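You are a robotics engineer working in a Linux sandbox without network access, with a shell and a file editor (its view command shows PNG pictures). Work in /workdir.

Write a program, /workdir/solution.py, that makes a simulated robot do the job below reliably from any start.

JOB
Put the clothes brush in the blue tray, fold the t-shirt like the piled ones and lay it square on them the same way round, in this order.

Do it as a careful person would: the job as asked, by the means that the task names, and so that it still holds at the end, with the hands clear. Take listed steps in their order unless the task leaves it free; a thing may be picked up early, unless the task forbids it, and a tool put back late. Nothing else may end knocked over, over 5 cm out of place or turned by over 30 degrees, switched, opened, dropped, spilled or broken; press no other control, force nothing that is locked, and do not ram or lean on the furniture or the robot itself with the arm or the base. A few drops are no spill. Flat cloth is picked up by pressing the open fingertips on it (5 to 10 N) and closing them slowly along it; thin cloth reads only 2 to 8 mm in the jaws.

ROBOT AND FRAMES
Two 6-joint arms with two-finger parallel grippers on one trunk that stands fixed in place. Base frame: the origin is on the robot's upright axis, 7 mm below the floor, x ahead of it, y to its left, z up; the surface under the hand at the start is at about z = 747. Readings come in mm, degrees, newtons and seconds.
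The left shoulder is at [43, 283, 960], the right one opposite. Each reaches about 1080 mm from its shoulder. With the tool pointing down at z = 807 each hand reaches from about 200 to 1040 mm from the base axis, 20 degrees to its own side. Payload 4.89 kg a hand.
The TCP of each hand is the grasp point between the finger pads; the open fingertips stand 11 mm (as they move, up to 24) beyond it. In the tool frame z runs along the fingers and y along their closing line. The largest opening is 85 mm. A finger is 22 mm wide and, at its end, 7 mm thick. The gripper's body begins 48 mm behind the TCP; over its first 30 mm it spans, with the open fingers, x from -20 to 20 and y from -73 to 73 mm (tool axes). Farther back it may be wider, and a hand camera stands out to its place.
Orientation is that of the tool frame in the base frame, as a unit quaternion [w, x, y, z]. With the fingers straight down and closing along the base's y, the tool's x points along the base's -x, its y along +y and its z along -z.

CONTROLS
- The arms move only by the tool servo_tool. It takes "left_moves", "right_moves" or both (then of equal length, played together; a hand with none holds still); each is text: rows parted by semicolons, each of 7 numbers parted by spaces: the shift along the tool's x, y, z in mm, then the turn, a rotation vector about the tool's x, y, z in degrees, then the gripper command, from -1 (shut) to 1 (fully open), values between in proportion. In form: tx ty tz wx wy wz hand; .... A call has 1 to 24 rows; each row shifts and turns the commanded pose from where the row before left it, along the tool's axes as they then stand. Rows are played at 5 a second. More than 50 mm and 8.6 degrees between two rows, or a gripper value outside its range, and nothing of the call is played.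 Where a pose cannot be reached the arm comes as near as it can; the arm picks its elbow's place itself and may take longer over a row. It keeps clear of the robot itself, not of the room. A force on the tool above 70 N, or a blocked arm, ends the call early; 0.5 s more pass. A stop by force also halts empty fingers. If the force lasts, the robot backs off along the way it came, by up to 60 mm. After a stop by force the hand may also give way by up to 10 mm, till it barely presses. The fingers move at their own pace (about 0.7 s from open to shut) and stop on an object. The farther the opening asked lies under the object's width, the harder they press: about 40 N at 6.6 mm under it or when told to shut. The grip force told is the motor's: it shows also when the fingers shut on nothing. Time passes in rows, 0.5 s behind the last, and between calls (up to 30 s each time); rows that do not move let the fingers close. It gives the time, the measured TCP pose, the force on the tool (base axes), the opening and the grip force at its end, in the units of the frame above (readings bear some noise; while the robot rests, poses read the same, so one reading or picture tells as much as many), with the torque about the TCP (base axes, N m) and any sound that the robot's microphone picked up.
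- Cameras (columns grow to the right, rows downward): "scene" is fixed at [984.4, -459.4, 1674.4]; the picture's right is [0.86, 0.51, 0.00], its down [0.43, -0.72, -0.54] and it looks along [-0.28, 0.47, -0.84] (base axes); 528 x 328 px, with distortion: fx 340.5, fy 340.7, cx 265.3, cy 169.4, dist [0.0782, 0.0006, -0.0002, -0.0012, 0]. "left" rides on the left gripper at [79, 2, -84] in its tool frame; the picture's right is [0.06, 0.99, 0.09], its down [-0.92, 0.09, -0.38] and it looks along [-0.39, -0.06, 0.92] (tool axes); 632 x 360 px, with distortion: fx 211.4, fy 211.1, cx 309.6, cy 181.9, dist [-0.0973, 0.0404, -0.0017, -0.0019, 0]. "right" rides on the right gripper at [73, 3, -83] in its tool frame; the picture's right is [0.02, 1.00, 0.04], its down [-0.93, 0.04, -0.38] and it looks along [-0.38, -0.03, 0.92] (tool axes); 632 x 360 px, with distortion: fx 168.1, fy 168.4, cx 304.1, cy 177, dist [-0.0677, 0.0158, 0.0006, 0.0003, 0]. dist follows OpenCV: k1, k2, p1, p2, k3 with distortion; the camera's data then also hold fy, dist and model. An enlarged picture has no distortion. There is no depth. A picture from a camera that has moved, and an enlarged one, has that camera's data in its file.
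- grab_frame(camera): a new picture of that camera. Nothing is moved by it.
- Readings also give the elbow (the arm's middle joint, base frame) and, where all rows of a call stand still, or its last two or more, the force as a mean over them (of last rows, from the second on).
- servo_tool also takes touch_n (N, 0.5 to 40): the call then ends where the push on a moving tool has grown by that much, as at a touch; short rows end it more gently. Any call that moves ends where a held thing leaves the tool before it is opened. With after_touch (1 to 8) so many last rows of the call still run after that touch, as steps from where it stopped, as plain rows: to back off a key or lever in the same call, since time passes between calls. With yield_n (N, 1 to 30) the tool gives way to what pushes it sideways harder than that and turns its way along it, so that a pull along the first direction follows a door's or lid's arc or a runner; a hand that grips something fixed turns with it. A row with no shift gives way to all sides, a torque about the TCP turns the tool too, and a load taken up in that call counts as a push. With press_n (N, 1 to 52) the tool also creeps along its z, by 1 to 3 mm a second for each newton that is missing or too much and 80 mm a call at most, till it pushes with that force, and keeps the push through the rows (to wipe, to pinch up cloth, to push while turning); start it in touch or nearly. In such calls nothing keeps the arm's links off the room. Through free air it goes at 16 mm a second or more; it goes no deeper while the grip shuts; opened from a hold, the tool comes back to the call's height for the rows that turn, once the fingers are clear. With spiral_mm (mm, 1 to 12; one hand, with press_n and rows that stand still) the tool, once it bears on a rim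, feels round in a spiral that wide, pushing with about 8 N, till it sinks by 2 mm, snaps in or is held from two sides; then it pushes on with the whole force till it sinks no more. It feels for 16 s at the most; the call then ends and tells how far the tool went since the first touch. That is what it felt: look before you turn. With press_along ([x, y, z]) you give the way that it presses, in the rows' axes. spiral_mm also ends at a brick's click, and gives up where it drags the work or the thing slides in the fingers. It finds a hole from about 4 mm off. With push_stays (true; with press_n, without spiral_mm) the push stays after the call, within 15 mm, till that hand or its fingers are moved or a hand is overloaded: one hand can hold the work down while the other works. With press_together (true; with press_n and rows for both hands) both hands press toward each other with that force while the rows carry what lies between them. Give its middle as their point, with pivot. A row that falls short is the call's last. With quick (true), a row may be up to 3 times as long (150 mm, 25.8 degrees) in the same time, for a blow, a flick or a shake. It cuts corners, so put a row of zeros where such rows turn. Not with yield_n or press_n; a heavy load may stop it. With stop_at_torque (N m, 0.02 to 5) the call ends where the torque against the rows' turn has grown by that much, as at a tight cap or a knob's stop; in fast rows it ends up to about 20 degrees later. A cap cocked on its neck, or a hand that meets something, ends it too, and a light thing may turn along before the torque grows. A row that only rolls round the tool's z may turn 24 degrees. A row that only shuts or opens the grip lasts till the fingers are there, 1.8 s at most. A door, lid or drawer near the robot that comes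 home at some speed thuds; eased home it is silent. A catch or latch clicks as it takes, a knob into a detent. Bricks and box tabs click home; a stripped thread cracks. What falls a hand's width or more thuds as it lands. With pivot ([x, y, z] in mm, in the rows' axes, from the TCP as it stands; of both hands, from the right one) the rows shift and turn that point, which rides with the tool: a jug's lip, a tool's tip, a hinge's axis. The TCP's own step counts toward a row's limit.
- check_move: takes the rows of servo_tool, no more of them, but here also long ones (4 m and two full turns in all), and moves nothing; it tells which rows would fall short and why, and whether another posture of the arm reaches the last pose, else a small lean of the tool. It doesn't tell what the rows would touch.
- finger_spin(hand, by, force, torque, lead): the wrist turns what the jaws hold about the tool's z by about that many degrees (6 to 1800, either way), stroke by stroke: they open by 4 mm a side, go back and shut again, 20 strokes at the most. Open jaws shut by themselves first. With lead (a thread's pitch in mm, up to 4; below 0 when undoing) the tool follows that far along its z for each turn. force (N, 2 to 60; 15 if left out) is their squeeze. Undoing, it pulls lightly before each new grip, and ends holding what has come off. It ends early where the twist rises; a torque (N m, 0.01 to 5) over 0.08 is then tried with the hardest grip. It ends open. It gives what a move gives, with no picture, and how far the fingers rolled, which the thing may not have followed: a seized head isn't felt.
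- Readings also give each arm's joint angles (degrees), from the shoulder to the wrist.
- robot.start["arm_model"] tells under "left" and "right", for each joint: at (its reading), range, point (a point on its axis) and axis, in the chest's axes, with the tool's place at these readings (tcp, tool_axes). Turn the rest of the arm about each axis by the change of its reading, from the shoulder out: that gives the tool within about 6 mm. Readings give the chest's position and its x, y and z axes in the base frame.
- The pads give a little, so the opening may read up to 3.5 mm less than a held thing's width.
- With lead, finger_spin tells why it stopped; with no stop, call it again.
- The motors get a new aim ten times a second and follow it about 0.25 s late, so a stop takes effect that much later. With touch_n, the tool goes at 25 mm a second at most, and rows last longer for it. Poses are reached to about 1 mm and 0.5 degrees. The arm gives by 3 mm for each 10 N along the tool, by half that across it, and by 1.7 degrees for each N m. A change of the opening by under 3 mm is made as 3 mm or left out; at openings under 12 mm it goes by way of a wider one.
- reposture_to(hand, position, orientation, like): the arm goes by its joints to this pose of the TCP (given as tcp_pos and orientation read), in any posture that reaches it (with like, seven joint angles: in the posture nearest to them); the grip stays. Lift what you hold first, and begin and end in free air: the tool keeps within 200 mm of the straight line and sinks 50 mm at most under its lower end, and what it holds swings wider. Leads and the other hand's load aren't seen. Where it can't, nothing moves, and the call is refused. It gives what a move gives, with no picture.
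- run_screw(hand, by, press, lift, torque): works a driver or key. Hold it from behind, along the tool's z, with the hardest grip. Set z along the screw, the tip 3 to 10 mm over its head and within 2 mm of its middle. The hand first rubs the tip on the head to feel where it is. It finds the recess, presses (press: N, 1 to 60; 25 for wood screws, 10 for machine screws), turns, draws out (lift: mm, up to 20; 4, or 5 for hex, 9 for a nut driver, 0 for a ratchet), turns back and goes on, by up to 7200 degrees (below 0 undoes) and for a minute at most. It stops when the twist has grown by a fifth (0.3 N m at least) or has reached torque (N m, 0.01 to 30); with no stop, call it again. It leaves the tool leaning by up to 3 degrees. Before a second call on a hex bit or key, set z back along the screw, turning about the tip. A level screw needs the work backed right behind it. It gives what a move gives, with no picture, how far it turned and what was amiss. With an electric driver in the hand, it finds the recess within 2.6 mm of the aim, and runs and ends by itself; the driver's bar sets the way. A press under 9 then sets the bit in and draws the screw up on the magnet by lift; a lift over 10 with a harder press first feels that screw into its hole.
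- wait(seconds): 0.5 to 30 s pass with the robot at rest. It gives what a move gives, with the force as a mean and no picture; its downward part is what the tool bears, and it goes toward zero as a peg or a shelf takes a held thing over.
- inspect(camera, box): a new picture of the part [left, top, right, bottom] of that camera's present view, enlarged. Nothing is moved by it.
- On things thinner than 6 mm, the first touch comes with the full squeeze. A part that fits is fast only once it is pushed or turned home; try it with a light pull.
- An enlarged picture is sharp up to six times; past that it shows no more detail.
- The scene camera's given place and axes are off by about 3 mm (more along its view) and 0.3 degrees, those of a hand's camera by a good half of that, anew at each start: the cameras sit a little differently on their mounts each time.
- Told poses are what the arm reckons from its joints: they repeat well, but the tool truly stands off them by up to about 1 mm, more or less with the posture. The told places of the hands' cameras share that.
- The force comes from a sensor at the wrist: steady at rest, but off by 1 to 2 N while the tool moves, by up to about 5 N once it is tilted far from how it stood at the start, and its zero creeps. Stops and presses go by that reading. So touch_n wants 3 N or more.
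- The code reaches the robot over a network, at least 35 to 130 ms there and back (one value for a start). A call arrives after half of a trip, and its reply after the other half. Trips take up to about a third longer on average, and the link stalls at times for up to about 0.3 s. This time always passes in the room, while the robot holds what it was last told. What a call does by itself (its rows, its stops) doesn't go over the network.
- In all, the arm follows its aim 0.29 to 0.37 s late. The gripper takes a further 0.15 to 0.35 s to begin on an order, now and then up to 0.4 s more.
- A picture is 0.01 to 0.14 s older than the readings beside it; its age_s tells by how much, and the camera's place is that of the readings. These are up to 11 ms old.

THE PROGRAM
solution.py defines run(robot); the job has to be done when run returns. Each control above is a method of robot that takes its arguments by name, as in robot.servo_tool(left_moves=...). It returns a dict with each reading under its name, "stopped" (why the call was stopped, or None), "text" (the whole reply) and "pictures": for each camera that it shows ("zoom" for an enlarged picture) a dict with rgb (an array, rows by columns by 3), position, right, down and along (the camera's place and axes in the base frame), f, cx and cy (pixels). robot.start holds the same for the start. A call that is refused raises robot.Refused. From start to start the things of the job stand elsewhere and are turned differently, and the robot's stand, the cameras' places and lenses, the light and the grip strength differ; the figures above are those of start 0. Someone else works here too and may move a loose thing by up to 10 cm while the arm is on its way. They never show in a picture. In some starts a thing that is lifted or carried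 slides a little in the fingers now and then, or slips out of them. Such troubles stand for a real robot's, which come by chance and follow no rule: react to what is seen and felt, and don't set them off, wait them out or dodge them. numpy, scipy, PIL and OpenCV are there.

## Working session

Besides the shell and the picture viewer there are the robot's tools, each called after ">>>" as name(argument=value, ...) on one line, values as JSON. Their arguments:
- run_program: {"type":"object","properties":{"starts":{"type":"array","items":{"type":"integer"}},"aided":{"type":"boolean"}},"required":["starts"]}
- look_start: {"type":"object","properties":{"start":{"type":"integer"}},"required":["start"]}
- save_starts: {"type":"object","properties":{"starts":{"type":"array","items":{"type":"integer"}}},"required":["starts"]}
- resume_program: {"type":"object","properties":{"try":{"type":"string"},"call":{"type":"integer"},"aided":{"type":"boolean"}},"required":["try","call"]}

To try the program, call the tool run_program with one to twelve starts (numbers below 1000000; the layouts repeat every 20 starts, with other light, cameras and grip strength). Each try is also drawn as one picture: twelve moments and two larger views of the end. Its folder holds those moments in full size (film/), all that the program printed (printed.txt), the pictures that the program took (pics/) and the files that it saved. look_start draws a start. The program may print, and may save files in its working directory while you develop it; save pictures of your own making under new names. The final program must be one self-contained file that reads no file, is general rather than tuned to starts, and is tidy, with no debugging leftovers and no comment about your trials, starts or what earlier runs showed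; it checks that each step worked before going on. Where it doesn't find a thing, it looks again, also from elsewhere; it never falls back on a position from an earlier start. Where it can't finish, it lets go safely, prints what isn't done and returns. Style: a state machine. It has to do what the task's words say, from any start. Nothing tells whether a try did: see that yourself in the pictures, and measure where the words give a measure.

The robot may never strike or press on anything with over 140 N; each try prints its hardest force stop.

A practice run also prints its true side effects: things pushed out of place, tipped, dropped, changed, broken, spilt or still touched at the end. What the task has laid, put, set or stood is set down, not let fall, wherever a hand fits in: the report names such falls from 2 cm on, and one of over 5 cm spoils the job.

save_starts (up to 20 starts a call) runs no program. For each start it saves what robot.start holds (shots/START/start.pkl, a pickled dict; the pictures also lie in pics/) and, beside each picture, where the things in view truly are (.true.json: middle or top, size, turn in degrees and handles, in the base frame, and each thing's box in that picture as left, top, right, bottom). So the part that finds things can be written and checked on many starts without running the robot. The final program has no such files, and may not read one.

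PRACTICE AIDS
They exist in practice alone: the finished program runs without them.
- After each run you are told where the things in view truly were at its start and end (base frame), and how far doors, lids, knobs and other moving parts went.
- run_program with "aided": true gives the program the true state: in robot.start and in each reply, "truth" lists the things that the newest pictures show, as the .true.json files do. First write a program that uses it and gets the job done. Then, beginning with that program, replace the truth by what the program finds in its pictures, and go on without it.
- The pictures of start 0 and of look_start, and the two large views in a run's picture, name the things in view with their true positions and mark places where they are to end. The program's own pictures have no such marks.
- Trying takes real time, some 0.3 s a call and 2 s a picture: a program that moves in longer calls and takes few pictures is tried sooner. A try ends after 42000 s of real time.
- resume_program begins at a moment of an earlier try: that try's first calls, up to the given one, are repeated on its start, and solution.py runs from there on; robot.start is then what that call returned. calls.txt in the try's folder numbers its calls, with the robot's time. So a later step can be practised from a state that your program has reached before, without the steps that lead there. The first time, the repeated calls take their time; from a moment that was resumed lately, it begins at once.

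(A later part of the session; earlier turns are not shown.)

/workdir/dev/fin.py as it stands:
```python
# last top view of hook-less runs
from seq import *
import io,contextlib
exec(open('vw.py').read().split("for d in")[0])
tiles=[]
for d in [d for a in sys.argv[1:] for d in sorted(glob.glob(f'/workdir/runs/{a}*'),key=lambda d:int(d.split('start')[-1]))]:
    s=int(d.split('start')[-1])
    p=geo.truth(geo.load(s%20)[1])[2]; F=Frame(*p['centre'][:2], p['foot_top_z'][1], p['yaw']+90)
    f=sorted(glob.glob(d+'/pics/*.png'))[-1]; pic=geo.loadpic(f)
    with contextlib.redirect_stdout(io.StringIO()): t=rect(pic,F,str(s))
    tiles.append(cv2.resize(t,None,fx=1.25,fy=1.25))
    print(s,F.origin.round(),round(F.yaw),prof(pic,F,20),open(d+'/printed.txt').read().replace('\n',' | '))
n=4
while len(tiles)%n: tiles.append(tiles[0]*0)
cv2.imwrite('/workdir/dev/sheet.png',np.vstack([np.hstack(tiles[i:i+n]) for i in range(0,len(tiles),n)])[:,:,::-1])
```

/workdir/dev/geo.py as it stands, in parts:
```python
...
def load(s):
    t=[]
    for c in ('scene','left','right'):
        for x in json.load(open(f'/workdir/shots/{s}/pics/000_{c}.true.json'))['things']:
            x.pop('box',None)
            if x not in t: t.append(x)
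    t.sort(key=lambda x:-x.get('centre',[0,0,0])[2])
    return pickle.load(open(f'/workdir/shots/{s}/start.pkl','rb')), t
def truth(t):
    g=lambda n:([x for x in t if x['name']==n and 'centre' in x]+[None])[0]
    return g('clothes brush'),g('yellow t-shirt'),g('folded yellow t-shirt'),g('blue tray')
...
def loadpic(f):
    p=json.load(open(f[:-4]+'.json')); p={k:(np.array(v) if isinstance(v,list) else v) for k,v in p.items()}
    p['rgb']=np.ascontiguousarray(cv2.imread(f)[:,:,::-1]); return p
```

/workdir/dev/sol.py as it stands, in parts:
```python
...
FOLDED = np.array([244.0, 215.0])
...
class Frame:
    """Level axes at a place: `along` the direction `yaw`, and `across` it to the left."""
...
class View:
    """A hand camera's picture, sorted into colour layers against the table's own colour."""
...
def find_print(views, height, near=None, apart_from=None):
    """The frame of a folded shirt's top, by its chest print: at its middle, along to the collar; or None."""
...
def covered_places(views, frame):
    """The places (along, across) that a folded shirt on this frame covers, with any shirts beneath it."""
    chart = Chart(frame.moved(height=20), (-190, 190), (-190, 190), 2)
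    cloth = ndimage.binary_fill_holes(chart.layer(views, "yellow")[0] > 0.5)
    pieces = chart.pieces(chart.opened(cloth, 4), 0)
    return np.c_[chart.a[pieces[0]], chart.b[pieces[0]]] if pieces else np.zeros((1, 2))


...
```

>>> run_program(starts=[2036,2037,2038,2039,2040,2041,2042,2043,2044,2045], aided=false)

```text
start 2036: the program ran to its end; ended at 265 s after 156 calls; force stops 0; side effects: none; picture: runs/050_start2036/film.png
truly, at the start (base frame, mm): clothes brush middle [361.0, -255.0, 762.0], turned -16.0 degrees; blue tray top [748.0, 367.0, 749.0], turned -103.0 degrees; yellow t-shirt middle [559.0, -33.0, 747.0], its own corners (two of the hem, then the upper outer ends) [[303.0, 156.0, 746.0], [441.0, -123.0, 773.0], [670.0, -313.0, 747.0], [694.0, 235.0, 747.0]], the middle of its top edge [778.0, -44.0, 746.0], 99% lying open; folded yellow t-shirt middle [492.0, 413.0, 797.0], turned -86.0 degrees; folded yellow t-shirt middle [498.0, 412.0, 776.0], turned -85.0 degrees; folded yellow t-shirt middle [504.0, 417.0, 755.0], turned -87.0 degrees; blue tray middle [748.0, 367.0, 757.0], turned -103.0 degrees
truly, at the end (base frame, mm): clothes brush middle [755.0, 364.0, 767.0], turned -103.0 degrees; blue tray top [748.0, 367.0, 749.0], turned -103.0 degrees; yellow t-shirt middle [493.0, 412.0, 818.0], its own corners (two of the hem, then the upper outer ends) [[598.0, 456.0, 811.0], [616.0, 369.0, 819.0], [550.0, 402.0, 812.0], [538.0, 424.0, 812.0]], the middle of its top edge [605.0, 425.0, 814.0], 28% lying open; red tape gun middle [451.0, 685.0, 774.0], turned 34.0 degrees
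truly, parts that move: brown carton right wall turns from 90 (shut) to 0 (open) degrees: 2 at the start, 2 to 2 on the way, 2 at the end; brown carton right top flap turns from 90 (shut) to 0 (open) degrees: -0 at the start, -0 to -0 on the way, -0 at the end; brown carton back top flap turns from 90 (shut) to 0 (open) degrees: 0 at the start, 0 to 0 on the way, 0 at the end; brown carton back wall turns from 90 (shut) to 0 (open) degrees: 178 at the start, 178 to 178 on the way, 178 at the end; brown carton back bottom flap turns from 90 (shut) to 0 (open) degrees: 0 at the start, 0 to 0 on the way, 0 at the end

start 2037: the program ran to its end; ended at 280 s after 163 calls; force stops 0; side effects: none; picture: runs/050_start2037/film.png
truly, at the start (base frame, mm): clothes brush middle [445.0, -415.0, 752.0], turned -11.0 degrees; blue tray top [765.0, 241.0, 739.0], turned -80.0 degrees; yellow t-shirt middle [581.0, -156.0, 737.0], its own corners (two of the hem, then the upper outer ends) [[331.0, 40.0, 736.0], [312.0, -325.0, 738.0], [693.0, -437.0, 737.0], [721.0, 112.0, 737.0]], the middle of its top edge [804.0, -167.0, 736.0], 100% lying open; folded yellow t-shirt middle [473.0, 259.0, 787.0], turned -84.0 degrees; folded yellow t-shirt middle [479.0, 258.0, 766.0], turned -83.0 degrees; folded yellow t-shirt middle [485.0, 265.0, 745.0], turned -86.0 degrees; blue tray middle [765.0, 241.0, 747.0], turned -80.0 degrees
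truly, at the end (base frame, mm): clothes brush middle [767.0, 237.0, 757.0], turned -80.0 degrees; blue tray top [765.0, 241.0, 739.0], turned -80.0 degrees; yellow t-shirt middle [467.0, 254.0, 809.0], its own corners (two of the hem, then the upper outer ends) [[566.0, 314.0, 799.0], [565.0, 197.0, 801.0], [516.0, 255.0, 802.0], [506.0, 265.0, 802.0]], the middle of its top edge [587.0, 274.0, 798.0], 27% lying open
truly, parts that move: brown carton right wall turns from 90 (shut) to 0 (open) degrees: 2 at the start, 2 to 2 on the way, 2 at the end; brown carton right top flap turns from 90 (shut) to 0 (open) degrees: -0 at the start, -0 to -0 on the way, -0 at the end; brown carton back wall turns from 90 (shut) to 0 (open) degrees: 178 at the start, 178 to 178 on the way, 178 at the end; brown carton back top flap turns from 90 (shut) to 0 (open) degrees: 0 at the start, 0 to 0 on the way, 0 at the end; brown carton back bottom flap turns from 90 (shut) to 0 (open) degrees: 0 at the start, 0 to 0 on the way, 0 at the end

start 2038: the program ran to its end; ended at 251 s after 145 calls; force stops 0; side effects: none; picture: runs/050_start2038/film.png
truly, at the start (base frame, mm): clothes brush middle [429.0, -445.0, 762.0], turned 6.0 degrees; blue tray top [773.0, 177.0, 749.0], turned -93.0 degrees; yellow t-shirt middle [559.0, -218.0, 747.0], its own corners (two of the hem, then the upper outer ends) [[322.0, -7.0, 746.0], [280.0, -369.0, 748.0], [653.0, -506.0, 747.0], [716.0, 40.0, 747.0]], the middle of its top edge [781.0, -244.0, 746.0], 100% lying open; folded yellow t-shirt middle [543.0, 246.0, 797.0], turned -87.0 degrees; folded yellow t-shirt middle [550.0, 245.0, 776.0], turned -86.0 degrees; folded yellow t-shirt middle [555.0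, 251.0, 755.0], turned -89.0 degrees; blue tray middle [773.0, 177.0, 757.0], turned -93.0 degrees
truly, at the end (base frame, mm): clothes brush middle [774.0, 177.0, 767.0], turned -93.0 degrees; blue tray top [773.0, 177.0, 749.0], turned -93.0 degrees; yellow t-shirt middle [539.0, 241.0, 819.0], its own corners (two of the hem, then the upper outer ends) [[642.0, 270.0, 814.0], [648.0, 198.0, 813.0], [591.0, 231.0, 812.0], [578.0, 254.0, 811.0]], the middle of its top edge [658.0, 244.0, 809.0], 27% lying open
truly, parts that move: brown carton right top flap turns from 90 (shut) to 0 (open) degrees: -0 at the start, -0 to -0 on the way, -0 at the end; brown carton back top flap turns from 90 (shut) to 0 (open) degrees: 0 at the start, 0 to 0 on the way, 0 at the end

start 2039: the program ran to its end; ended at 312 s after 174 calls; force stops 0; side effects: none; picture: runs/050_start2039/film.png
truly, at the start (base frame, mm): clothes brush middle [604.0, -369.0, 765.0], turned 17.0 degrees; blue tray top [843.0, 369.0, 752.0], turned -85.0 degrees; yellow t-shirt middle [710.0, -95.0, 751.0], its own corners (two of the hem, then the upper outer ends) [[445.0, 68.0, 749.0], [472.0, -296.0, 750.0], [835.0, -349.0, 765.0], [828.0, 184.0, 750.0]], the middle of its top edge [814.0, -76.0, 753.0], 91% lying open; folded yellow t-shirt middle [573.0, 327.0, 799.0], turned -63.0 degrees; folded yellow t-shirt middle [580.0, 322.0, 778.0], turned -62.0 degrees; folded yellow t-shirt middle [582.0, 331.0, 758.0], turned -65.0 degrees; blue tray middle [843.0, 369.0, 759.0], turned -85.0 degrees
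truly, at the end (base frame, mm): clothes brush middle [843.0, 370.0, 770.0], turned -85.0 degrees; blue tray top [843.0, 369.0, 752.0], turned -85.0 degrees; yellow t-shirt middle [574.0, 325.0, 821.0], its own corners (two of the hem, then the upper outer ends) [[661.0, 403.0, 815.0], [686.0, 334.0, 818.0], [628.0, 330.0, 815.0], [606.0, 385.0, 819.0]], the middle of its top edge [675.0, 378.0, 815.0], 27% lying open
truly, parts that move: brown carton back wall turns from 90 (shut) to 0 (open) degrees: 178 at the start, 178 to 178 on the way, 178 at the end; brown carton back bottom flap turns from 90 (shut) to 0 (open) degrees: 0 at the start, 0 to 0 on the way, 0 at the end; brown carton back top flap turns from 90 (shut) to 0 (open) degrees: 0 at the start, 0 to 0 on the way, 0 at the end

start 2040: the program ran to its end; ended at 305 s after 172 calls; force stops 0; side effects: none; picture: runs/050_start2040/film.png
truly, at the start (base frame, mm): clothes brush middle [637.0, -349.0, 764.0], turned -18.0 degrees; blue tray top [901.0, 373.0, 751.0], turned -109.0 degrees; yellow t-shirt middle [725.0, -48.0, 750.0], its own corners (two of the hem, then the upper outer ends) [[484.0, 137.0, 749.0], [463.0, -222.0, 749.0], [719.0, -144.0, 757.0], [876.0, 208.0, 749.0]], the middle of its top edge [949.0, -74.0, 749.0], 93% lying open; folded yellow t-shirt middle [624.0, 350.0, 799.0], turned -79.0 degrees; folded yellow t-shirt middle [630.0, 349.0, 778.0], turned -78.0 degrees; folded yellow t-shirt middle [635.0, 356.0, 757.0], turned -81.0 degrees; blue tray middle [901.0, 373.0, 759.0], turned -109.0 degrees; red tape gun middle [732.0, 671.0, 776.0], turned 34.0 degrees
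truly, at the end (base frame, mm): clothes brush middle [901.0, 375.0, 769.0], turned 71.0 degrees; blue tray top [901.0, 373.0, 751.0], turned -109.0 degrees; yellow t-shirt middle [620.0, 348.0, 827.0], its own corners (two of the hem, then the upper outer ends) [[736.0, 399.0, 816.0], [722.0, 334.0, 815.0], [646.0, 349.0, 833.0], [645.0, 369.0, 823.0]], the middle of its top edge [738.0, 382.0, 824.0], 26% lying open
truly, parts that move: brown carton back wall turns from 90 (shut) to 0 (open) degrees: 178 at the start, 178 to 178 on the way, 178 at the end; brown carton back bottom flap turns from 90 (shut) to 0 (open) degrees: 0 at the start, 0 to 0 on the way, 0 at the end

start 2041: the program ran to its end; ended at 265 s after 157 calls; force stops 0; side effects: none; picture: runs/050_start2041/film.png
truly, at the start (base frame, mm): clothes brush middle [291.0, -325.0, 751.0], turned -26.0 degrees; blue tray top [641.0, 346.0, 738.0], turned -107.0 degrees; yellow t-shirt middle [484.0, -92.0, 737.0], its own corners (two of the hem, then the upper outer ends) [[231.0, 101.0, 736.0], [224.0, -263.0, 736.0], [610.0, -361.0, 736.0], [530.0, -5.0, 747.0]], the middle of its top edge [710.0, -89.0, 736.0], 98% lying open; blue tray middle [641.0, 346.0, 746.0], turned -107.0 degrees; folded yellow t-shirt middle [395.0, 313.0, 786.0], turned -114.0 degrees; folded yellow t-shirt middle [394.0, 306.0, 765.0], turned -113.0 degrees; folded yellow t-shirt middle [402.0, 311.0, 744.0], turned -115.0 degrees
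truly, at the end (base frame, mm): clothes brush middle [639.0, 347.0, 756.0], turned -107.0 degrees; blue tray top [641.0, 346.0, 738.0], turned -107.0 degrees; yellow t-shirt middle [388.0, 311.0, 808.0], its own corners (two of the hem, then the upper outer ends) [[492.0, 287.0, 804.0], [466.0, 238.0, 800.0], [435.0, 285.0, 801.0], [431.0, 310.0, 801.0]], the middle of its top edge [505.0, 263.0, 795.0], 27% lying open; red tape gun middle [406.0, 690.0, 763.0], turned -24.0 degrees

start 2042: the program ran to its end; ended at 260 s after 146 calls; force stops 0; side effects: none; picture: runs/050_start2042/film.png
truly, at the start (base frame, mm): clothes brush middle [415.0, -359.0, 760.0], turned -31.0 degrees; blue tray top [744.0, 349.0, 747.0], turned -97.0 degrees; yellow t-shirt middle [580.0, -91.0, 745.0], its own corners (two of the hem, then the upper outer ends) [[322.0, 91.0, 744.0], [319.0, -273.0, 745.0], [724.0, -288.0, 761.0], [710.0, 179.0, 745.0]], the middle of its top edge [801.0, -98.0, 744.0], 100% lying open; folded yellow t-shirt middle [473.0, 331.0, 794.0], turned -80.0 degrees; folded yellow t-shirt middle [479.0, 330.0, 773.0], turned -79.0 degrees; folded yellow t-shirt middle [484.0, 337.0, 753.0], turned -82.0 degrees; blue tray middle [744.0, 349.0, 754.0], turned -97.0 degrees
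truly, at the end (base frame, mm): clothes brush middle [743.0, 357.0, 765.0], turned 82.0 degrees; blue tray top [744.0, 349.0, 747.0], turned -97.0 degrees; yellow t-shirt middle [472.0, 333.0, 818.0], its own corners (two of the hem, then the upper outer ends) [[568.0, 400.0, 811.0], [577.0, 308.0, 808.0], [519.0, 313.0, 820.0], [515.0, 343.0, 813.0]], the middle of its top edge [590.0, 341.0, 806.0], 27% lying open; red tape gun middle [478.0, 583.0, 771.0], turned -16.0 degrees
truly, parts that move: brown carton back bottom flap turns from 90 (shut) to 0 (open) degrees: 0 at the start, 0 to 0 on the way, 0 at the end

start 2043: the program ran to its end; ended at 282 s after 163 calls; force stops 0; side effects: none; picture: runs/050_start2043/film.png
truly, at the start (base frame, mm): clothes brush middle [592.0, -330.0, 759.0], turned 4.0 degrees; blue tray top [745.0, 353.0, 745.0], turned -80.0 degrees; yellow t-shirt middle [635.0, -106.0, 744.0], its own corners (two of the hem, then the upper outer ends) [[357.0, 38.0, 743.0], [401.0, -322.0, 744.0], [739.0, -219.0, 772.0], [732.0, 174.0, 743.0]], the middle of its top edge [858.0, -86.0, 743.0], 98% lying open; folded yellow t-shirt middle [501.0, 292.0, 793.0], turned -71.0 degrees; folded yellow t-shirt middle [507.0, 293.0, 772.0], turned -70.0 degrees; folded yellow t-shirt middle [511.0, 300.0, 751.0], turned -72.0 degrees; blue tray middle [745.0, 353.0, 753.0], turned -80.0 degrees
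truly, at the end (base frame, mm): clothes brush middle [750.0, 352.0, 764.0], turned -80.0 degrees; blue tray top [745.0, 353.0, 745.0], turned -80.0 degrees; yellow t-shirt middle [490.0, 279.0, 817.0], its own corners (two of the hem, then the upper outer ends) [[585.0, 379.0, 813.0], [601.0, 262.0, 816.0], [537.0, 301.0, 808.0], [533.0, 320.0, 812.0]], the middle of its top edge [607.0, 311.0, 805.0], 28% lying open; red tape gun middle [495.0, 601.0, 770.0], turned 27.0 degrees
truly, parts that move: brown carton back bottom flap turns from 90 (shut) to 0 (open) degrees: 0 at the start, 0 to 0 on the way, 0 at the end

start 2044: the program ran to its end; ended at 271 s after 154 calls; force stops 0; side effects: none; picture: runs/050_start2044/film.png
truly, at the start (base frame, mm): clothes brush middle [508.0, -327.0, 762.0], turned 164.0 degrees; blue tray top [699.0, 394.0, 749.0], turned -73.0 degrees; yellow t-shirt middle [550.0, -46.0, 748.0], its own corners (two of the hem, then the upper outer ends) [[394.0, 40.0, 769.0], [285.0, -221.0, 747.0], [670.0, -322.0, 747.0], [681.0, 227.0, 747.0]], the middle of its top edge [773.0, -49.0, 746.0], 100% lying open; blue tray middle [699.0, 394.0, 757.0], turned -73.0 degrees; folded yellow t-shirt middle [426.0, 337.0, 797.0], turned -87.0 degrees; folded yellow t-shirt middle [432.0, 335.0, 776.0], turned -86.0 degrees; folded yellow t-shirt middle [437.0, 340.0, 755.0], turned -88.0 degrees
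truly, at the end (base frame, mm): clothes brush middle [702.0, 394.0, 767.0], turned 107.0 degrees; blue tray top [699.0, 394.0, 749.0], turned -73.0 degrees; yellow t-shirt middle [414.0, 333.0, 819.0], its own corners (two of the hem, then the upper outer ends) [[530.0, 387.0, 815.0], [533.0, 273.0, 817.0], [447.0, 315.0, 812.0], [447.0, 356.0, 812.0]], the middle of its top edge [531.0, 333.0, 809.0], 27% lying open
truly, parts that move: brown carton back bottom flap turns from 90 (shut) to 0 (open) degrees: 0 at the start, 0 to 0 on the way, 0 at the end

start 2045: the program ran to its end; ended at 255 s after 152 calls; force stops 0; side effects: none; picture: runs/050_start2045/film.png
truly, at the start (base frame, mm): clothes brush middle [475.0, -207.0, 767.0], turned 19.0 degrees; blue tray top [632.0, 500.0, 754.0], turned -77.0 degrees; yellow t-shirt middle [518.0, 45.0, 752.0], its own corners (two of the hem, then the upper outer ends) [[245.0, 201.0, 751.0], [281.0, -162.0, 752.0], [679.0, -208.0, 751.0], [625.0, 324.0, 757.0]], the middle of its top edge [692.0, 52.0, 771.0], 99% lying open; blue tray middle [632.0, 500.0, 761.0], turned -77.0 degrees; folded yellow t-shirt middle [345.0, 429.0, 801.0], turned -89.0 degrees; folded yellow t-shirt middle [348.0, 420.0, 780.0], turned -88.0 degrees; folded yellow t-shirt middle [353.0, 425.0, 760.0], turned -90.0 degrees
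truly, at the end (base frame, mm): clothes brush middle [627.0, 500.0, 772.0], turned -77.0 degrees; blue tray top [632.0, 500.0, 754.0], turned -77.0 degrees; yellow t-shirt middle [341.0, 430.0, 825.0], its own corners (two of the hem, then the upper outer ends) [[436.0, 470.0, 813.0], [443.0, 382.0, 817.0], [386.0, 424.0, 816.0], [386.0, 450.0, 818.0]], the middle of its top edge [464.0, 438.0, 811.0], 28% lying open
truly, parts that move: brown carton back wall turns from 90 (shut) to 0 (open) degrees: 178 at the start, 178 to 178 on the way, 178 at the end; brown carton back bottom flap turns from 90 (shut) to 0 (open) degrees: 0 at the start, 0 to 0 on the way, 0 at the end
```

```bash
cd /workdir/dev && sed -i 's/^n=4/n=5/; s/fx=1.25,fy=1.25/fx=1.0,fy=1.0/' fin.py && python3 fin.py 050
```

```text
2036 [492. 413. 807.] 4 L243(-110..133) W216(-109..107) 193/204/216 
2037 [473. 259. 797.] 6 L244(-120..124) W213(-113..100) 192/205/213 
2038 [543. 246. 807.] 3 L241(-120..121) W216(-117..99) 189/205/215 
2039 [573. 327. 809.] 27 L246(-114..132) W215(-110..105) 192/203/214 
2040 [624. 350. 809.] 11 L256(-121..135) W203(-104..99) 190/199/200 
2041 [395. 313. 796.] -24 L242(-120..122) W204(-108..96) 189/197/205 
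2042 [473. 331. 805.] 10 L247(-123..124) W218(-103..115) 196/205/217 
2043 [501. 292. 803.] 19 L256(-134..122) W217(-124..93) 198/212/213 
2044 [426. 337. 807.] 3 L238(-122..116) W212(-106..106) 195/212/211 
2045 [345. 429. 811.] 1 L251(-125..126) W217(-108..109) 193/203/217 
```

View /workdir/dev/sheet.png

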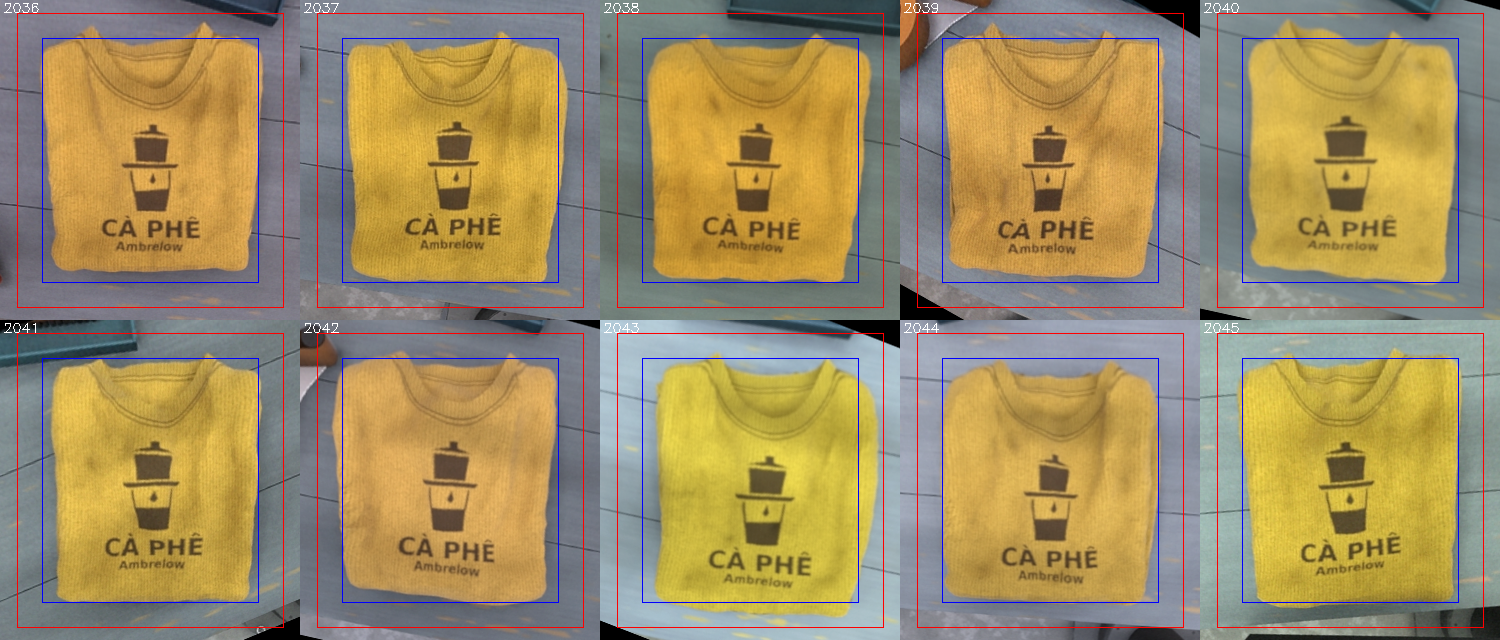

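>>> run_program(starts=[2046,2047,2048,2049,2050,2051,2052,2053,2054,2055], aided=false)

```text
start 2046: the program ran to its end; ended at 253 s after 145 calls; force stops 0; side effects: none; picture: runs/051_start2046/film.png
truly, at the start (base frame, mm): clothes brush middle [530.0, -329.0, 753.0], turned -16.0 degrees; blue tray top [672.0, 417.0, 739.0], turned -81.0 degrees; yellow t-shirt middle [551.0, -49.0, 738.0], its own corners (two of the hem, then the upper outer ends) [[271.0, 100.0, 737.0], [345.0, -206.0, 737.0], [708.0, -307.0, 736.0], [645.0, 237.0, 737.0]], the middle of its top edge [772.0, -24.0, 737.0], 100% lying open; blue tray middle [672.0, 417.0, 747.0], turned -81.0 degrees; folded yellow t-shirt middle [430.0, 349.0, 787.0], turned -91.0 degrees; folded yellow t-shirt middle [433.0, 338.0, 766.0], turned -90.0 degrees; folded yellow t-shirt middle [438.0, 342.0, 745.0], turned -92.0 degrees
truly, at the end (base frame, mm): clothes brush middle [673.0, 412.0, 758.0], turned -82.0 degrees; blue tray top [672.0, 417.0, 739.0], turned -81.0 degrees; yellow t-shirt middle [425.0, 348.0, 811.0], its own corners (two of the hem, then the upper outer ends) [[522.0, 370.0, 806.0], [530.0, 315.0, 806.0], [466.0, 342.0, 810.0], [464.0, 363.0, 809.0]], the middle of its top edge [539.0, 339.0, 799.0], 26% lying open; red tape gun middle [393.0, 640.0, 764.0], turned 42.0 degrees
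truly, parts that move: brown carton back top flap turns from 90 (shut) to 0 (open) degrees: 0 at the start, 0 to 0 on the way, 0 at the end; brown carton back wall turns from 90 (shut) to 0 (open) degrees: 178 at the start, 178 to 178 on the way, 178 at the end

start 2047: the program ran to its end; ended at 296 s after 174 calls; force stops 0; side effects: none; picture: runs/051_start2047/film.png
truly, at the start (base frame, mm): clothes brush middle [387.0, -285.0, 755.0], turned 22.0 degrees; blue tray top [650.0, 372.0, 742.0], turned -98.0 degrees; yellow t-shirt middle [508.0, -37.0, 741.0], its own corners (two of the hem, then the upper outer ends) [[240.0, 135.0, 741.0], [437.0, -142.0, 759.0], [627.0, -313.0, 739.0], [628.0, 235.0, 740.0]], the middle of its top edge [724.0, -40.0, 739.0], 94% lying open; folded yellow t-shirt middle [409.0, 359.0, 789.0], turned -90.0 degrees; folded yellow t-shirt middle [415.0, 354.0, 769.0], turned -88.0 degrees; folded yellow t-shirt middle [417.0, 358.0, 748.0], turned -91.0 degrees; blue tray middle [650.0, 372.0, 750.0], turned -98.0 degrees
truly, at the end (base frame, mm): clothes brush middle [654.0, 373.0, 760.0], turned -98.0 degrees; blue tray top [650.0, 372.0, 742.0], turned -98.0 degrees; yellow t-shirt middle [396.0, 354.0, 812.0], its own corners (two of the hem, then the upper outer ends) [[511.0, 396.0, 803.0], [509.0, 285.0, 809.0], [435.0, 345.0, 805.0], [431.0, 359.0, 805.0]], the middle of its top edge [509.0, 346.0, 803.0], 26% lying open; red tape gun middle [375.0, 677.0, 767.0], turned -11.0 degrees
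truly, parts that move: brown carton back wall turns from 90 (shut) to 0 (open) degrees: 178 at the start, 178 to 178 on the way, 178 at the end; brown carton back bottom flap turns from 90 (shut) to 0 (open) degrees: 0 at the start, 0 to 0 on the way, 0 at the end
carry_brush: stopped in row 3 (left hand): the held thing left the tool; the commanded pose is now the measured one

start 2048: the program ran to its end; ended at 260 s after 155 calls; force stops 0; side effects: none; picture: runs/051_start2048/film.png
truly, at the start (base frame, mm): clothes brush middle [407.0, -338.0, 754.0], turned 4.0 degrees; blue tray top [725.0, 383.0, 741.0], turned -100.0 degrees; yellow t-shirt middle [569.0, -64.0, 740.0], its own corners (two of the hem, then the upper outer ends) [[307.0, 100.0, 738.0], [322.0, -261.0, 739.0], [598.0, -174.0, 746.0], [691.0, 207.0, 739.0]], the middle of its top edge [795.0, -65.0, 738.0], 97% lying open; folded yellow t-shirt middle [488.0, 343.0, 789.0], turned -76.0 degrees; folded yellow t-shirt middle [494.0, 343.0, 768.0], turned -75.0 degrees; folded yellow t-shirt middle [499.0, 351.0, 747.0], turned -78.0 degrees; blue tray middle [725.0, 383.0, 749.0], turned -100.0 degrees
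truly, at the end (base frame, mm): clothes brush middle [726.0, 384.0, 759.0], turned 80.0 degrees; blue tray top [725.0, 383.0, 741.0], turned -100.0 degrees; yellow t-shirt middle [481.0, 341.0, 811.0], its own corners (two of the hem, then the upper outer ends) [[576.0, 412.0, 804.0], [595.0, 330.0, 806.0], [531.0, 324.0, 806.0], [516.0, 361.0, 804.0]], the middle of its top edge [599.0, 365.0, 801.0], 28% lying open; red tape gun middle [463.0, 709.0, 766.0], turned -33.0 degrees
truly, parts that move: brown carton back wall turns from 90 (shut) to 0 (open) degrees: 178 at the start, 178 to 178 on the way, 178 at the end; brown carton back bottom flap turns from 90 (shut) to 0 (open) degrees: 0 at the start, 0 to 0 on the way, 0 at the end

start 2049: the program ran to its end; ended at 275 s after 155 calls; force stops 0; side effects: none; picture: runs/051_start2049/film.png
truly, at the start (base frame, mm): clothes brush middle [344.0, -238.0, 759.0], turned 12.0 degrees; blue tray top [687.0, 417.0, 745.0], turned -107.0 degrees; yellow t-shirt middle [495.0, -16.0, 744.0], its own corners (two of the hem, then the upper outer ends) [[237.0, 171.0, 743.0], [237.0, -191.0, 743.0], [624.0, -283.0, 743.0], [567.0, 85.0, 756.0]], the middle of its top edge [718.0, -8.0, 743.0], 98% lying open; blue tray middle [687.0, 417.0, 753.0], turned -107.0 degrees; folded yellow t-shirt middle [410.0, 437.0, 793.0], turned -69.0 degrees; folded yellow t-shirt middle [416.0, 432.0, 772.0], turned -68.0 degrees; folded yellow t-shirt middle [419.0, 441.0, 751.0], turned -71.0 degrees
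truly, at the end (base frame, mm): clothes brush middle [688.0, 416.0, 764.0], turned -107.0 degrees; blue tray top [687.0, 417.0, 745.0], turned -107.0 degrees; yellow t-shirt middle [407.0, 431.0, 817.0], its own corners (two of the hem, then the upper outer ends) [[495.0, 497.0, 813.0], [523.0, 420.0, 810.0], [459.0, 427.0, 808.0], [435.0, 445.0, 808.0]], the middle of its top edge [520.0, 474.0, 804.0], 27% lying open; red tape gun middle [404.0, 694.0, 770.0], turned -22.0 degrees
truly, parts that move: brown carton right top flap turns from 90 (shut) to 0 (open) degrees: -0 at the start, -0 to -0 on the way, -0 at the end; brown carton back top flap turns from 90 (shut) to 0 (open) degrees: 0 at the start, 0 to 0 on the way, 0 at the end; brown carton back bottom flap turns from 90 (shut) to 0 (open) degrees: 0 at the start, 0 to 0 on the way, 0 at the end

start 2050: the program ran to its end; ended at 257 s after 146 calls; force stops 0; side effects: none; picture: runs/051_start2050/film.png
truly, at the start (base frame, mm): clothes brush middle [428.0, -295.0, 756.0], turned -27.0 degrees; blue tray top [668.0, 399.0, 743.0], turned -90.0 degrees; yellow t-shirt middle [508.0, -15.0, 742.0], its own corners (two of the hem, then the upper outer ends) [[241.0, 154.0, 740.0], [258.0, -210.0, 741.0], [641.0, -236.0, 756.0], [625.0, 262.0, 741.0]], the middle of its top edge [729.0, -10.0, 740.0], 100% lying open; blue tray middle [668.0, 399.0, 751.0], turned -90.0 degrees; folded yellow t-shirt middle [360.0, 420.0, 791.0], turned -94.0 degrees; folded yellow t-shirt middle [362.0, 409.0, 770.0], turned -93.0 degrees; folded yellow t-shirt middle [368.0, 412.0, 749.0], turned -96.0 degrees
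truly, at the end (base frame, mm): clothes brush middle [670.0, 401.0, 761.0], turned 89.0 degrees; blue tray top [668.0, 399.0, 743.0], turned -90.0 degrees; yellow t-shirt middle [358.0, 420.0, 814.0], its own corners (two of the hem, then the upper outer ends) [[466.0, 455.0, 804.0], [453.0, 367.0, 818.0], [396.0, 402.0, 806.0], [394.0, 437.0, 806.0]], the middle of its top edge [476.0, 408.0, 802.0], 27% lying open; red tape gun middle [459.0, 720.0, 768.0], turned -42.0 degrees
truly, parts that move: brown carton right top flap turns from 90 (shut) to 0 (open) degrees: -0 at the start, -0 to -0 on the way, -0 at the end; brown carton back top flap turns from 90 (shut) to 0 (open) degrees: 0 at the start, 0 to 0 on the way, 0 at the end; brown carton back wall turns from 90 (shut) to 0 (open) degrees: 178 at the start, 178 to 178 on the way, 178 at the end; brown carton back bottom flap turns from 90 (shut) to 0 (open) degrees: 0 at the start, 0 to 0 on the way, 0 at the end

start 2051: the program ran to its end; ended at 274 s after 154 calls; force stops 0; side effects: none; picture: runs/051_start2051/film.png
truly, at the start (base frame, mm): clothes brush middle [367.0, -206.0, 754.0], turned -9.0 degrees; blue tray top [692.0, 428.0, 741.0], turned -95.0 degrees; yellow t-shirt middle [529.0, 21.0, 739.0], its own corners (two of the hem, then the upper outer ends) [[269.0, 203.0, 738.0], [408.0, -15.0, 751.0], [650.0, -257.0, 739.0], [656.0, 291.0, 739.0]], the middle of its top edge [750.0, 16.0, 738.0], 100% lying open; folded yellow t-shirt middle [421.0, 418.0, 789.0], turned -115.0 degrees; folded yellow t-shirt middle [420.0, 412.0, 768.0], turned -114.0 degrees; folded yellow t-shirt middle [428.0, 417.0, 747.0], turned -117.0 degrees; blue tray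 middle [692.0, 428.0, 749.0], turned -95.0 degrees; red tape gun middle [448.0, 707.0, 766.0], turned 11.0 degrees
truly, at the end (base frame, mm): clothes brush middle [693.0, 427.0, 759.0], turned 85.0 degrees; blue tray top [692.0, 428.0, 741.0], turned -95.0 degrees; yellow t-shirt middle [407.0, 419.0, 812.0], its own corners (two of the hem, then the upper outer ends) [[518.0, 393.0, 804.0], [475.0, 333.0, 805.0], [432.0, 365.0, 810.0], [451.0, 406.0, 804.0]], the middle of its top edge [522.0, 379.0, 801.0], 27% lying open; red tape gun middle [448.0, 707.0, 766.0], turned 11.0 degrees
truly, parts that move: brown carton right bottom flap turns from 90 (shut) to 0 (open) degrees: -0 at the start, -0 to -0 on the way, -0 at the end

start 2052: the program ran to its end; ended at 256 s after 145 calls; force stops 0; side effects: none; picture: runs/051_start2052/film.png
truly, at the start (base frame, mm): clothes brush middle [534.0, -315.0, 754.0], turned 0.0 degrees; blue tray top [759.0, 350.0, 741.0], turned -68.0 degrees; yellow t-shirt middle [638.0, -72.0, 739.0], its own corners (two of the hem, then the upper outer ends) [[362.0, 85.0, 738.0], [397.0, -278.0, 739.0], [791.0, -333.0, 739.0], [738.0, 214.0, 739.0]], the middle of its top edge [861.0, -50.0, 738.0], 100% lying open; folded yellow t-shirt middle [486.0, 350.0, 788.0], turned -54.0 degrees; blue tray middle [759.0, 350.0, 748.0], turned -68.0 degrees; folded yellow t-shirt middle [492.0, 346.0, 767.0], turned -53.0 degrees; folded yellow t-shirt middle [494.0, 354.0, 747.0], turned -56.0 degrees
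truly, at the end (base frame, mm): clothes brush middle [761.0, 349.0, 759.0], turned -68.0 degrees; blue tray top [759.0, 350.0, 741.0], turned -68.0 degrees; yellow t-shirt middle [483.0, 346.0, 810.0], its own corners (two of the hem, then the upper outer ends) [[558.0, 433.0, 802.0], [597.0, 376.0, 803.0], [547.0, 357.0, 807.0], [511.0, 370.0, 803.0]], the middle of its top edge [582.0, 412.0, 800.0], 28% lying open
truly, parts that move: brown carton back wall turns from 90 (shut) to 0 (open) degrees: 178 at the start, 178 to 178 on the way, 178 at the end; brown carton back bottom flap turns from 90 (shut) to 0 (open) degrees: 0 at the start, 0 to 0 on the way, 0 at the end; brown carton back top flap turns from 90 (shut) to 0 (open) degrees: 0 at the start, 0 to 0 on the way, 0 at the end

start 2053: the program ran to its end; ended at 286 s after 163 calls; force stops 0; side effects: none; picture: runs/051_start2053/film.png
truly, at the start (base frame, mm): clothes brush middle [335.0, -276.0, 766.0], turned 7.0 degrees; blue tray top [706.0, 414.0, 753.0], turned -88.0 degrees; yellow t-shirt middle [505.0, -19.0, 752.0], its own corners (two of the hem, then the upper outer ends) [[264.0, 180.0, 751.0], [236.0, -183.0, 751.0], [537.0, -154.0, 772.0], [658.0, 238.0, 751.0]], the middle of its top edge [728.0, -45.0, 751.0], 99% lying open; blue tray middle [706.0, 414.0, 761.0], turned -88.0 degrees; folded yellow t-shirt middle [449.0, 433.0, 801.0], turned -112.0 degrees; folded yellow t-shirt middle [448.0, 420.0, 780.0], turned -110.0 degrees; folded yellow t-shirt middle [455.0, 426.0, 759.0], turned -113.0 degrees
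truly, at the end (base frame, mm): clothes brush middle [706.0, 418.0, 771.0], turned 92.0 degrees; blue tray top [706.0, 414.0, 753.0], turned -88.0 degrees; yellow t-shirt middle [435.0, 434.0, 823.0], its own corners (two of the hem, then the upper outer ends) [[560.0, 438.0, 814.0], [517.0, 330.0, 819.0], [475.0, 416.0, 816.0], [484.0, 424.0, 816.0]], the middle of its top edge [537.0, 372.0, 813.0], 28% lying open
truly, parts that move: brown carton right wall turns from 90 (shut) to 0 (open) degrees: 2 at the start, 2 to 2 on the way, 2 at the end; brown carton back bottom flap turns from 90 (shut) to 0 (open) degrees: 0 at the start, 0 to 0 on the way, 0 at the end; brown carton back wall turns from 90 (shut) to 0 (open) degrees: 178 at the start, 178 to 178 on the way, 178 at the end; brown carton back top flap turns from 90 (shut) to 0 (open) degrees: 0 at the start, 0 to 0 on the way, 0 at the end

start 2054: the program ran to its end; ended at 256 s after 146 calls; force stops 0; side effects: none; picture: runs/051_start2054/film.png
truly, at the start (base frame, mm): clothes brush middle [380.0, -300.0, 748.0], turned 4.0 degrees; blue tray top [725.0, 375.0, 735.0], turned -73.0 degrees; yellow t-shirt middle [579.0, -59.0, 732.0], its own corners (two of the hem, then the upper outer ends) [[322.0, 127.0, 732.0], [316.0, -237.0, 733.0], [701.0, -336.0, 733.0], [711.0, 213.0, 733.0]], the middle of its top edge [803.0, -63.0, 732.0], 100% lying open; folded yellow t-shirt middle [481.0, 343.0, 782.0], turned -99.0 degrees; folded yellow t-shirt middle [482.0, 330.0, 761.0], turned -98.0 degrees; folded yellow t-shirt middle [488.0, 333.0, 740.0], turned -101.0 degrees; blue tray middle [725.0, 375.0, 742.0], turned -73.0 degrees
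truly, at the end (base frame, mm): clothes brush middle [727.0, 376.0, 753.0], turned 107.0 degrees; blue tray top [725.0, 375.0, 735.0], turned -73.0 degrees; yellow t-shirt middle [468.0, 343.0, 809.0], its own corners (two of the hem, then the upper outer ends) [[593.0, 353.0, 794.0], [562.0, 285.0, 800.0], [500.0, 327.0, 797.0], [503.0, 352.0, 797.0]], the middle of its top edge [587.0, 330.0, 797.0], 26% lying open
truly, parts that move: brown carton back wall turns from 90 (shut) to 0 (open) degrees: 178 at the start, 178 to 178 on the way, 178 at the end

start 2055: the program ran to its end; ended at 274 s after 155 calls; force stops 0; side effects: none; picture: runs/051_start2055/film.png
truly, at the start (base frame, mm): clothes brush middle [492.0, -333.0, 758.0], turned -19.0 degrees; blue tray top [841.0, 328.0, 744.0], turned -96.0 degrees; yellow t-shirt middle [632.0, -71.0, 743.0], its own corners (two of the hem, then the upper outer ends) [[539.0, 49.0, 757.0], [350.0, -219.0, 743.0], [725.0, -356.0, 743.0], [786.0, 189.0, 742.0]], the middle of its top edge [852.0, -94.0, 742.0], 100% lying open; folded yellow t-shirt middle [566.0, 385.0, 792.0], turned -95.0 degrees; folded yellow t-shirt middle [572.0, 380.0, 771.0], turned -94.0 degrees; folded yellow t-shirt middle [575.0, 384.0, 750.0], turned -96.0 degrees; blue tray middle [841.0, 328.0, 752.0], turned -96.0 degrees
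truly, at the end (base frame, mm): clothes brush middle [837.0, 324.0, 763.0], turned 83.0 degrees; blue tray top [841.0, 328.0, 744.0], turned -96.0 degrees; yellow t-shirt middle [556.0, 381.0, 817.0], its own corners (two of the hem, then the upper outer ends) [[660.0, 400.0, 805.0], [644.0, 326.0, 815.0], [594.0, 369.0, 807.0], [604.0, 392.0, 807.0]], the middle of its top edge [679.0, 369.0, 814.0], 27% lying open
truly, parts that move: brown carton back wall turns from 90 (shut) to 0 (open) degrees: 178 at the start, 178 to 178 on the way, 178 at the end; brown carton back bottom flap turns from 90 (shut) to 0 (open) degrees: 0 at the start, 0 to 0 on the way, 0 at the end
```

```bash
cd /workdir/dev && python3 fin.py 051 | cut -c1-170; cmp ../solution.py final_050.py && cmp ../solution.py ../runs/051_start2055/solution.py && echo same; grep -nE "open\(|truth|Spy|START|pickle|import os" ../solution.py
```

```text
2046 [430. 349. 797.] -1 L243(-120..123) W211(-111..100) 195/200/211 
2047 [409. 359. 800.] 0 L234(-121..113) W215(-113..102) 194/207/213 carry_brush: stopped in row 3 (left hand): the held thing left the tool; the commanded pose is now the
2048 [488. 343. 799.] 14 L248(-125..123) W218(-110..108) 196/209/217 
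2049 [410. 437. 803.] 21 L270(-121..149) W289(-119..170) 189/202/241 
2050 [360. 420. 801.] -4 L238(-113..125) W211(-101..110) 202/204/210 
2051 [421. 418. 799.] -25 L246(-127..119) W210(-108..102) 197/205/207 
2052 [486. 350. 799.] 36 L244(-121..123) W209(-105..104) 186/203/207 
2053 [449. 433. 811.] -22 L243(-129..114) W225(-118..107) 194/210/224 
2054 [481. 343. 792.] -9 L242(-126..116) W203(-103..100) 188/198/202 
2055 [566. 385. 802.] -5 L245(-129..116) W213(-115..98) 192/202/212 
same
```

View /workdir/dev/sheet.png

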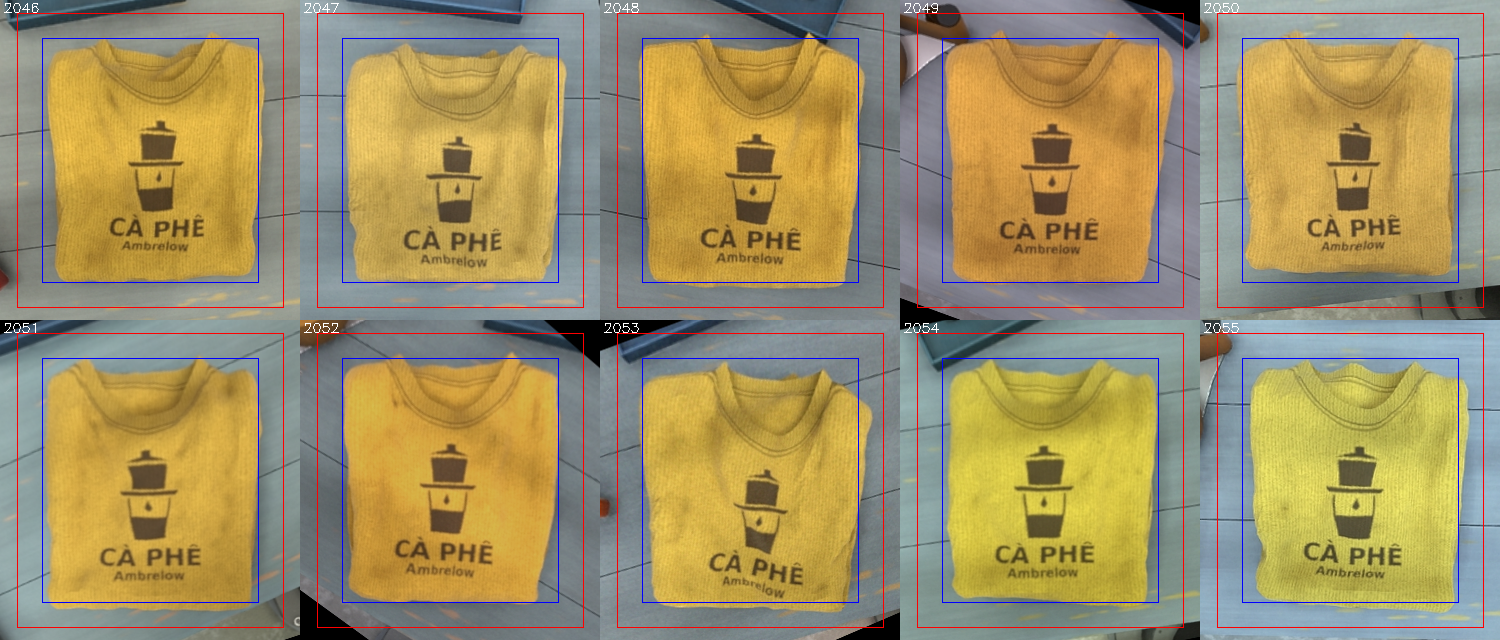

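```bash
cd /workdir/dev && python3 - <<'E'
import glob,numpy as np,geo
from sol import *
View.hidden=lambda s,p: np.zeros(p.shape[:-1],bool)
for d in sorted(glob.glob('/workdir/runs/05[01]_*')):
    s=int(d[-4:]); p=geo.truth(geo.load(s%20)[1])[2]; P=Frame(*p['centre'][:2],p['foot_top_z'][1],p['yaw']+90)
    v=View(geo.loadpic(sorted(glob.glob(d+'/pics/*.png'))[-1]),None,tone=50.)
    q=covered_places([v],P); c=find_print([v],P.origin[2]+22,P.origin)
    print(s,'edge off %.0f size off %.0f turn %.0f'%(np.abs(np.abs([q.min(0),q.max(0)])-FOLDED/2).max(),np.abs(np.ptp(q,axis=0)-FOLDED).max(),c.yaw-P.yaw),end=' | ')
E
```

```text
2036 edge off 12 size off 2 turn -0 | 2037 edge off 8 size off 3 turn -0 | 2038 edge off 8 size off 4 turn -3 | 2039 edge off 8 size off 1 turn -2 | 2040 edge off 12 size off 13 turn -0 | 2041 edge off 12 size off 11 turn 0 | 2042 edge off 6 size off 2 turn -4 | 2043 edge off 16 size off 12 turn -5 | 2044 edge off 6 size off 6 turn -3 | 2045 edge off 4 size off 6 turn 4 | 2046 edge off 8 size off 5 turn -1 | 2047 edge off 10 size off 12 turn -2 | 2048 edge off 2 size off 3 turn -3 | 2049 edge off 10 size off 5 turn -1 | 2050 edge off 10 size off 8 turn -0 | 2051 edge off 6 size off 5 turn 1 | 2052 edge off 4 size off 7 turn -4 | 2053 edge off 10 size off 11 turn -7 | 2054 edge off 8 size off 11 turn -0 | 2055 edge off 10 size off 3 turn -2 | 
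```

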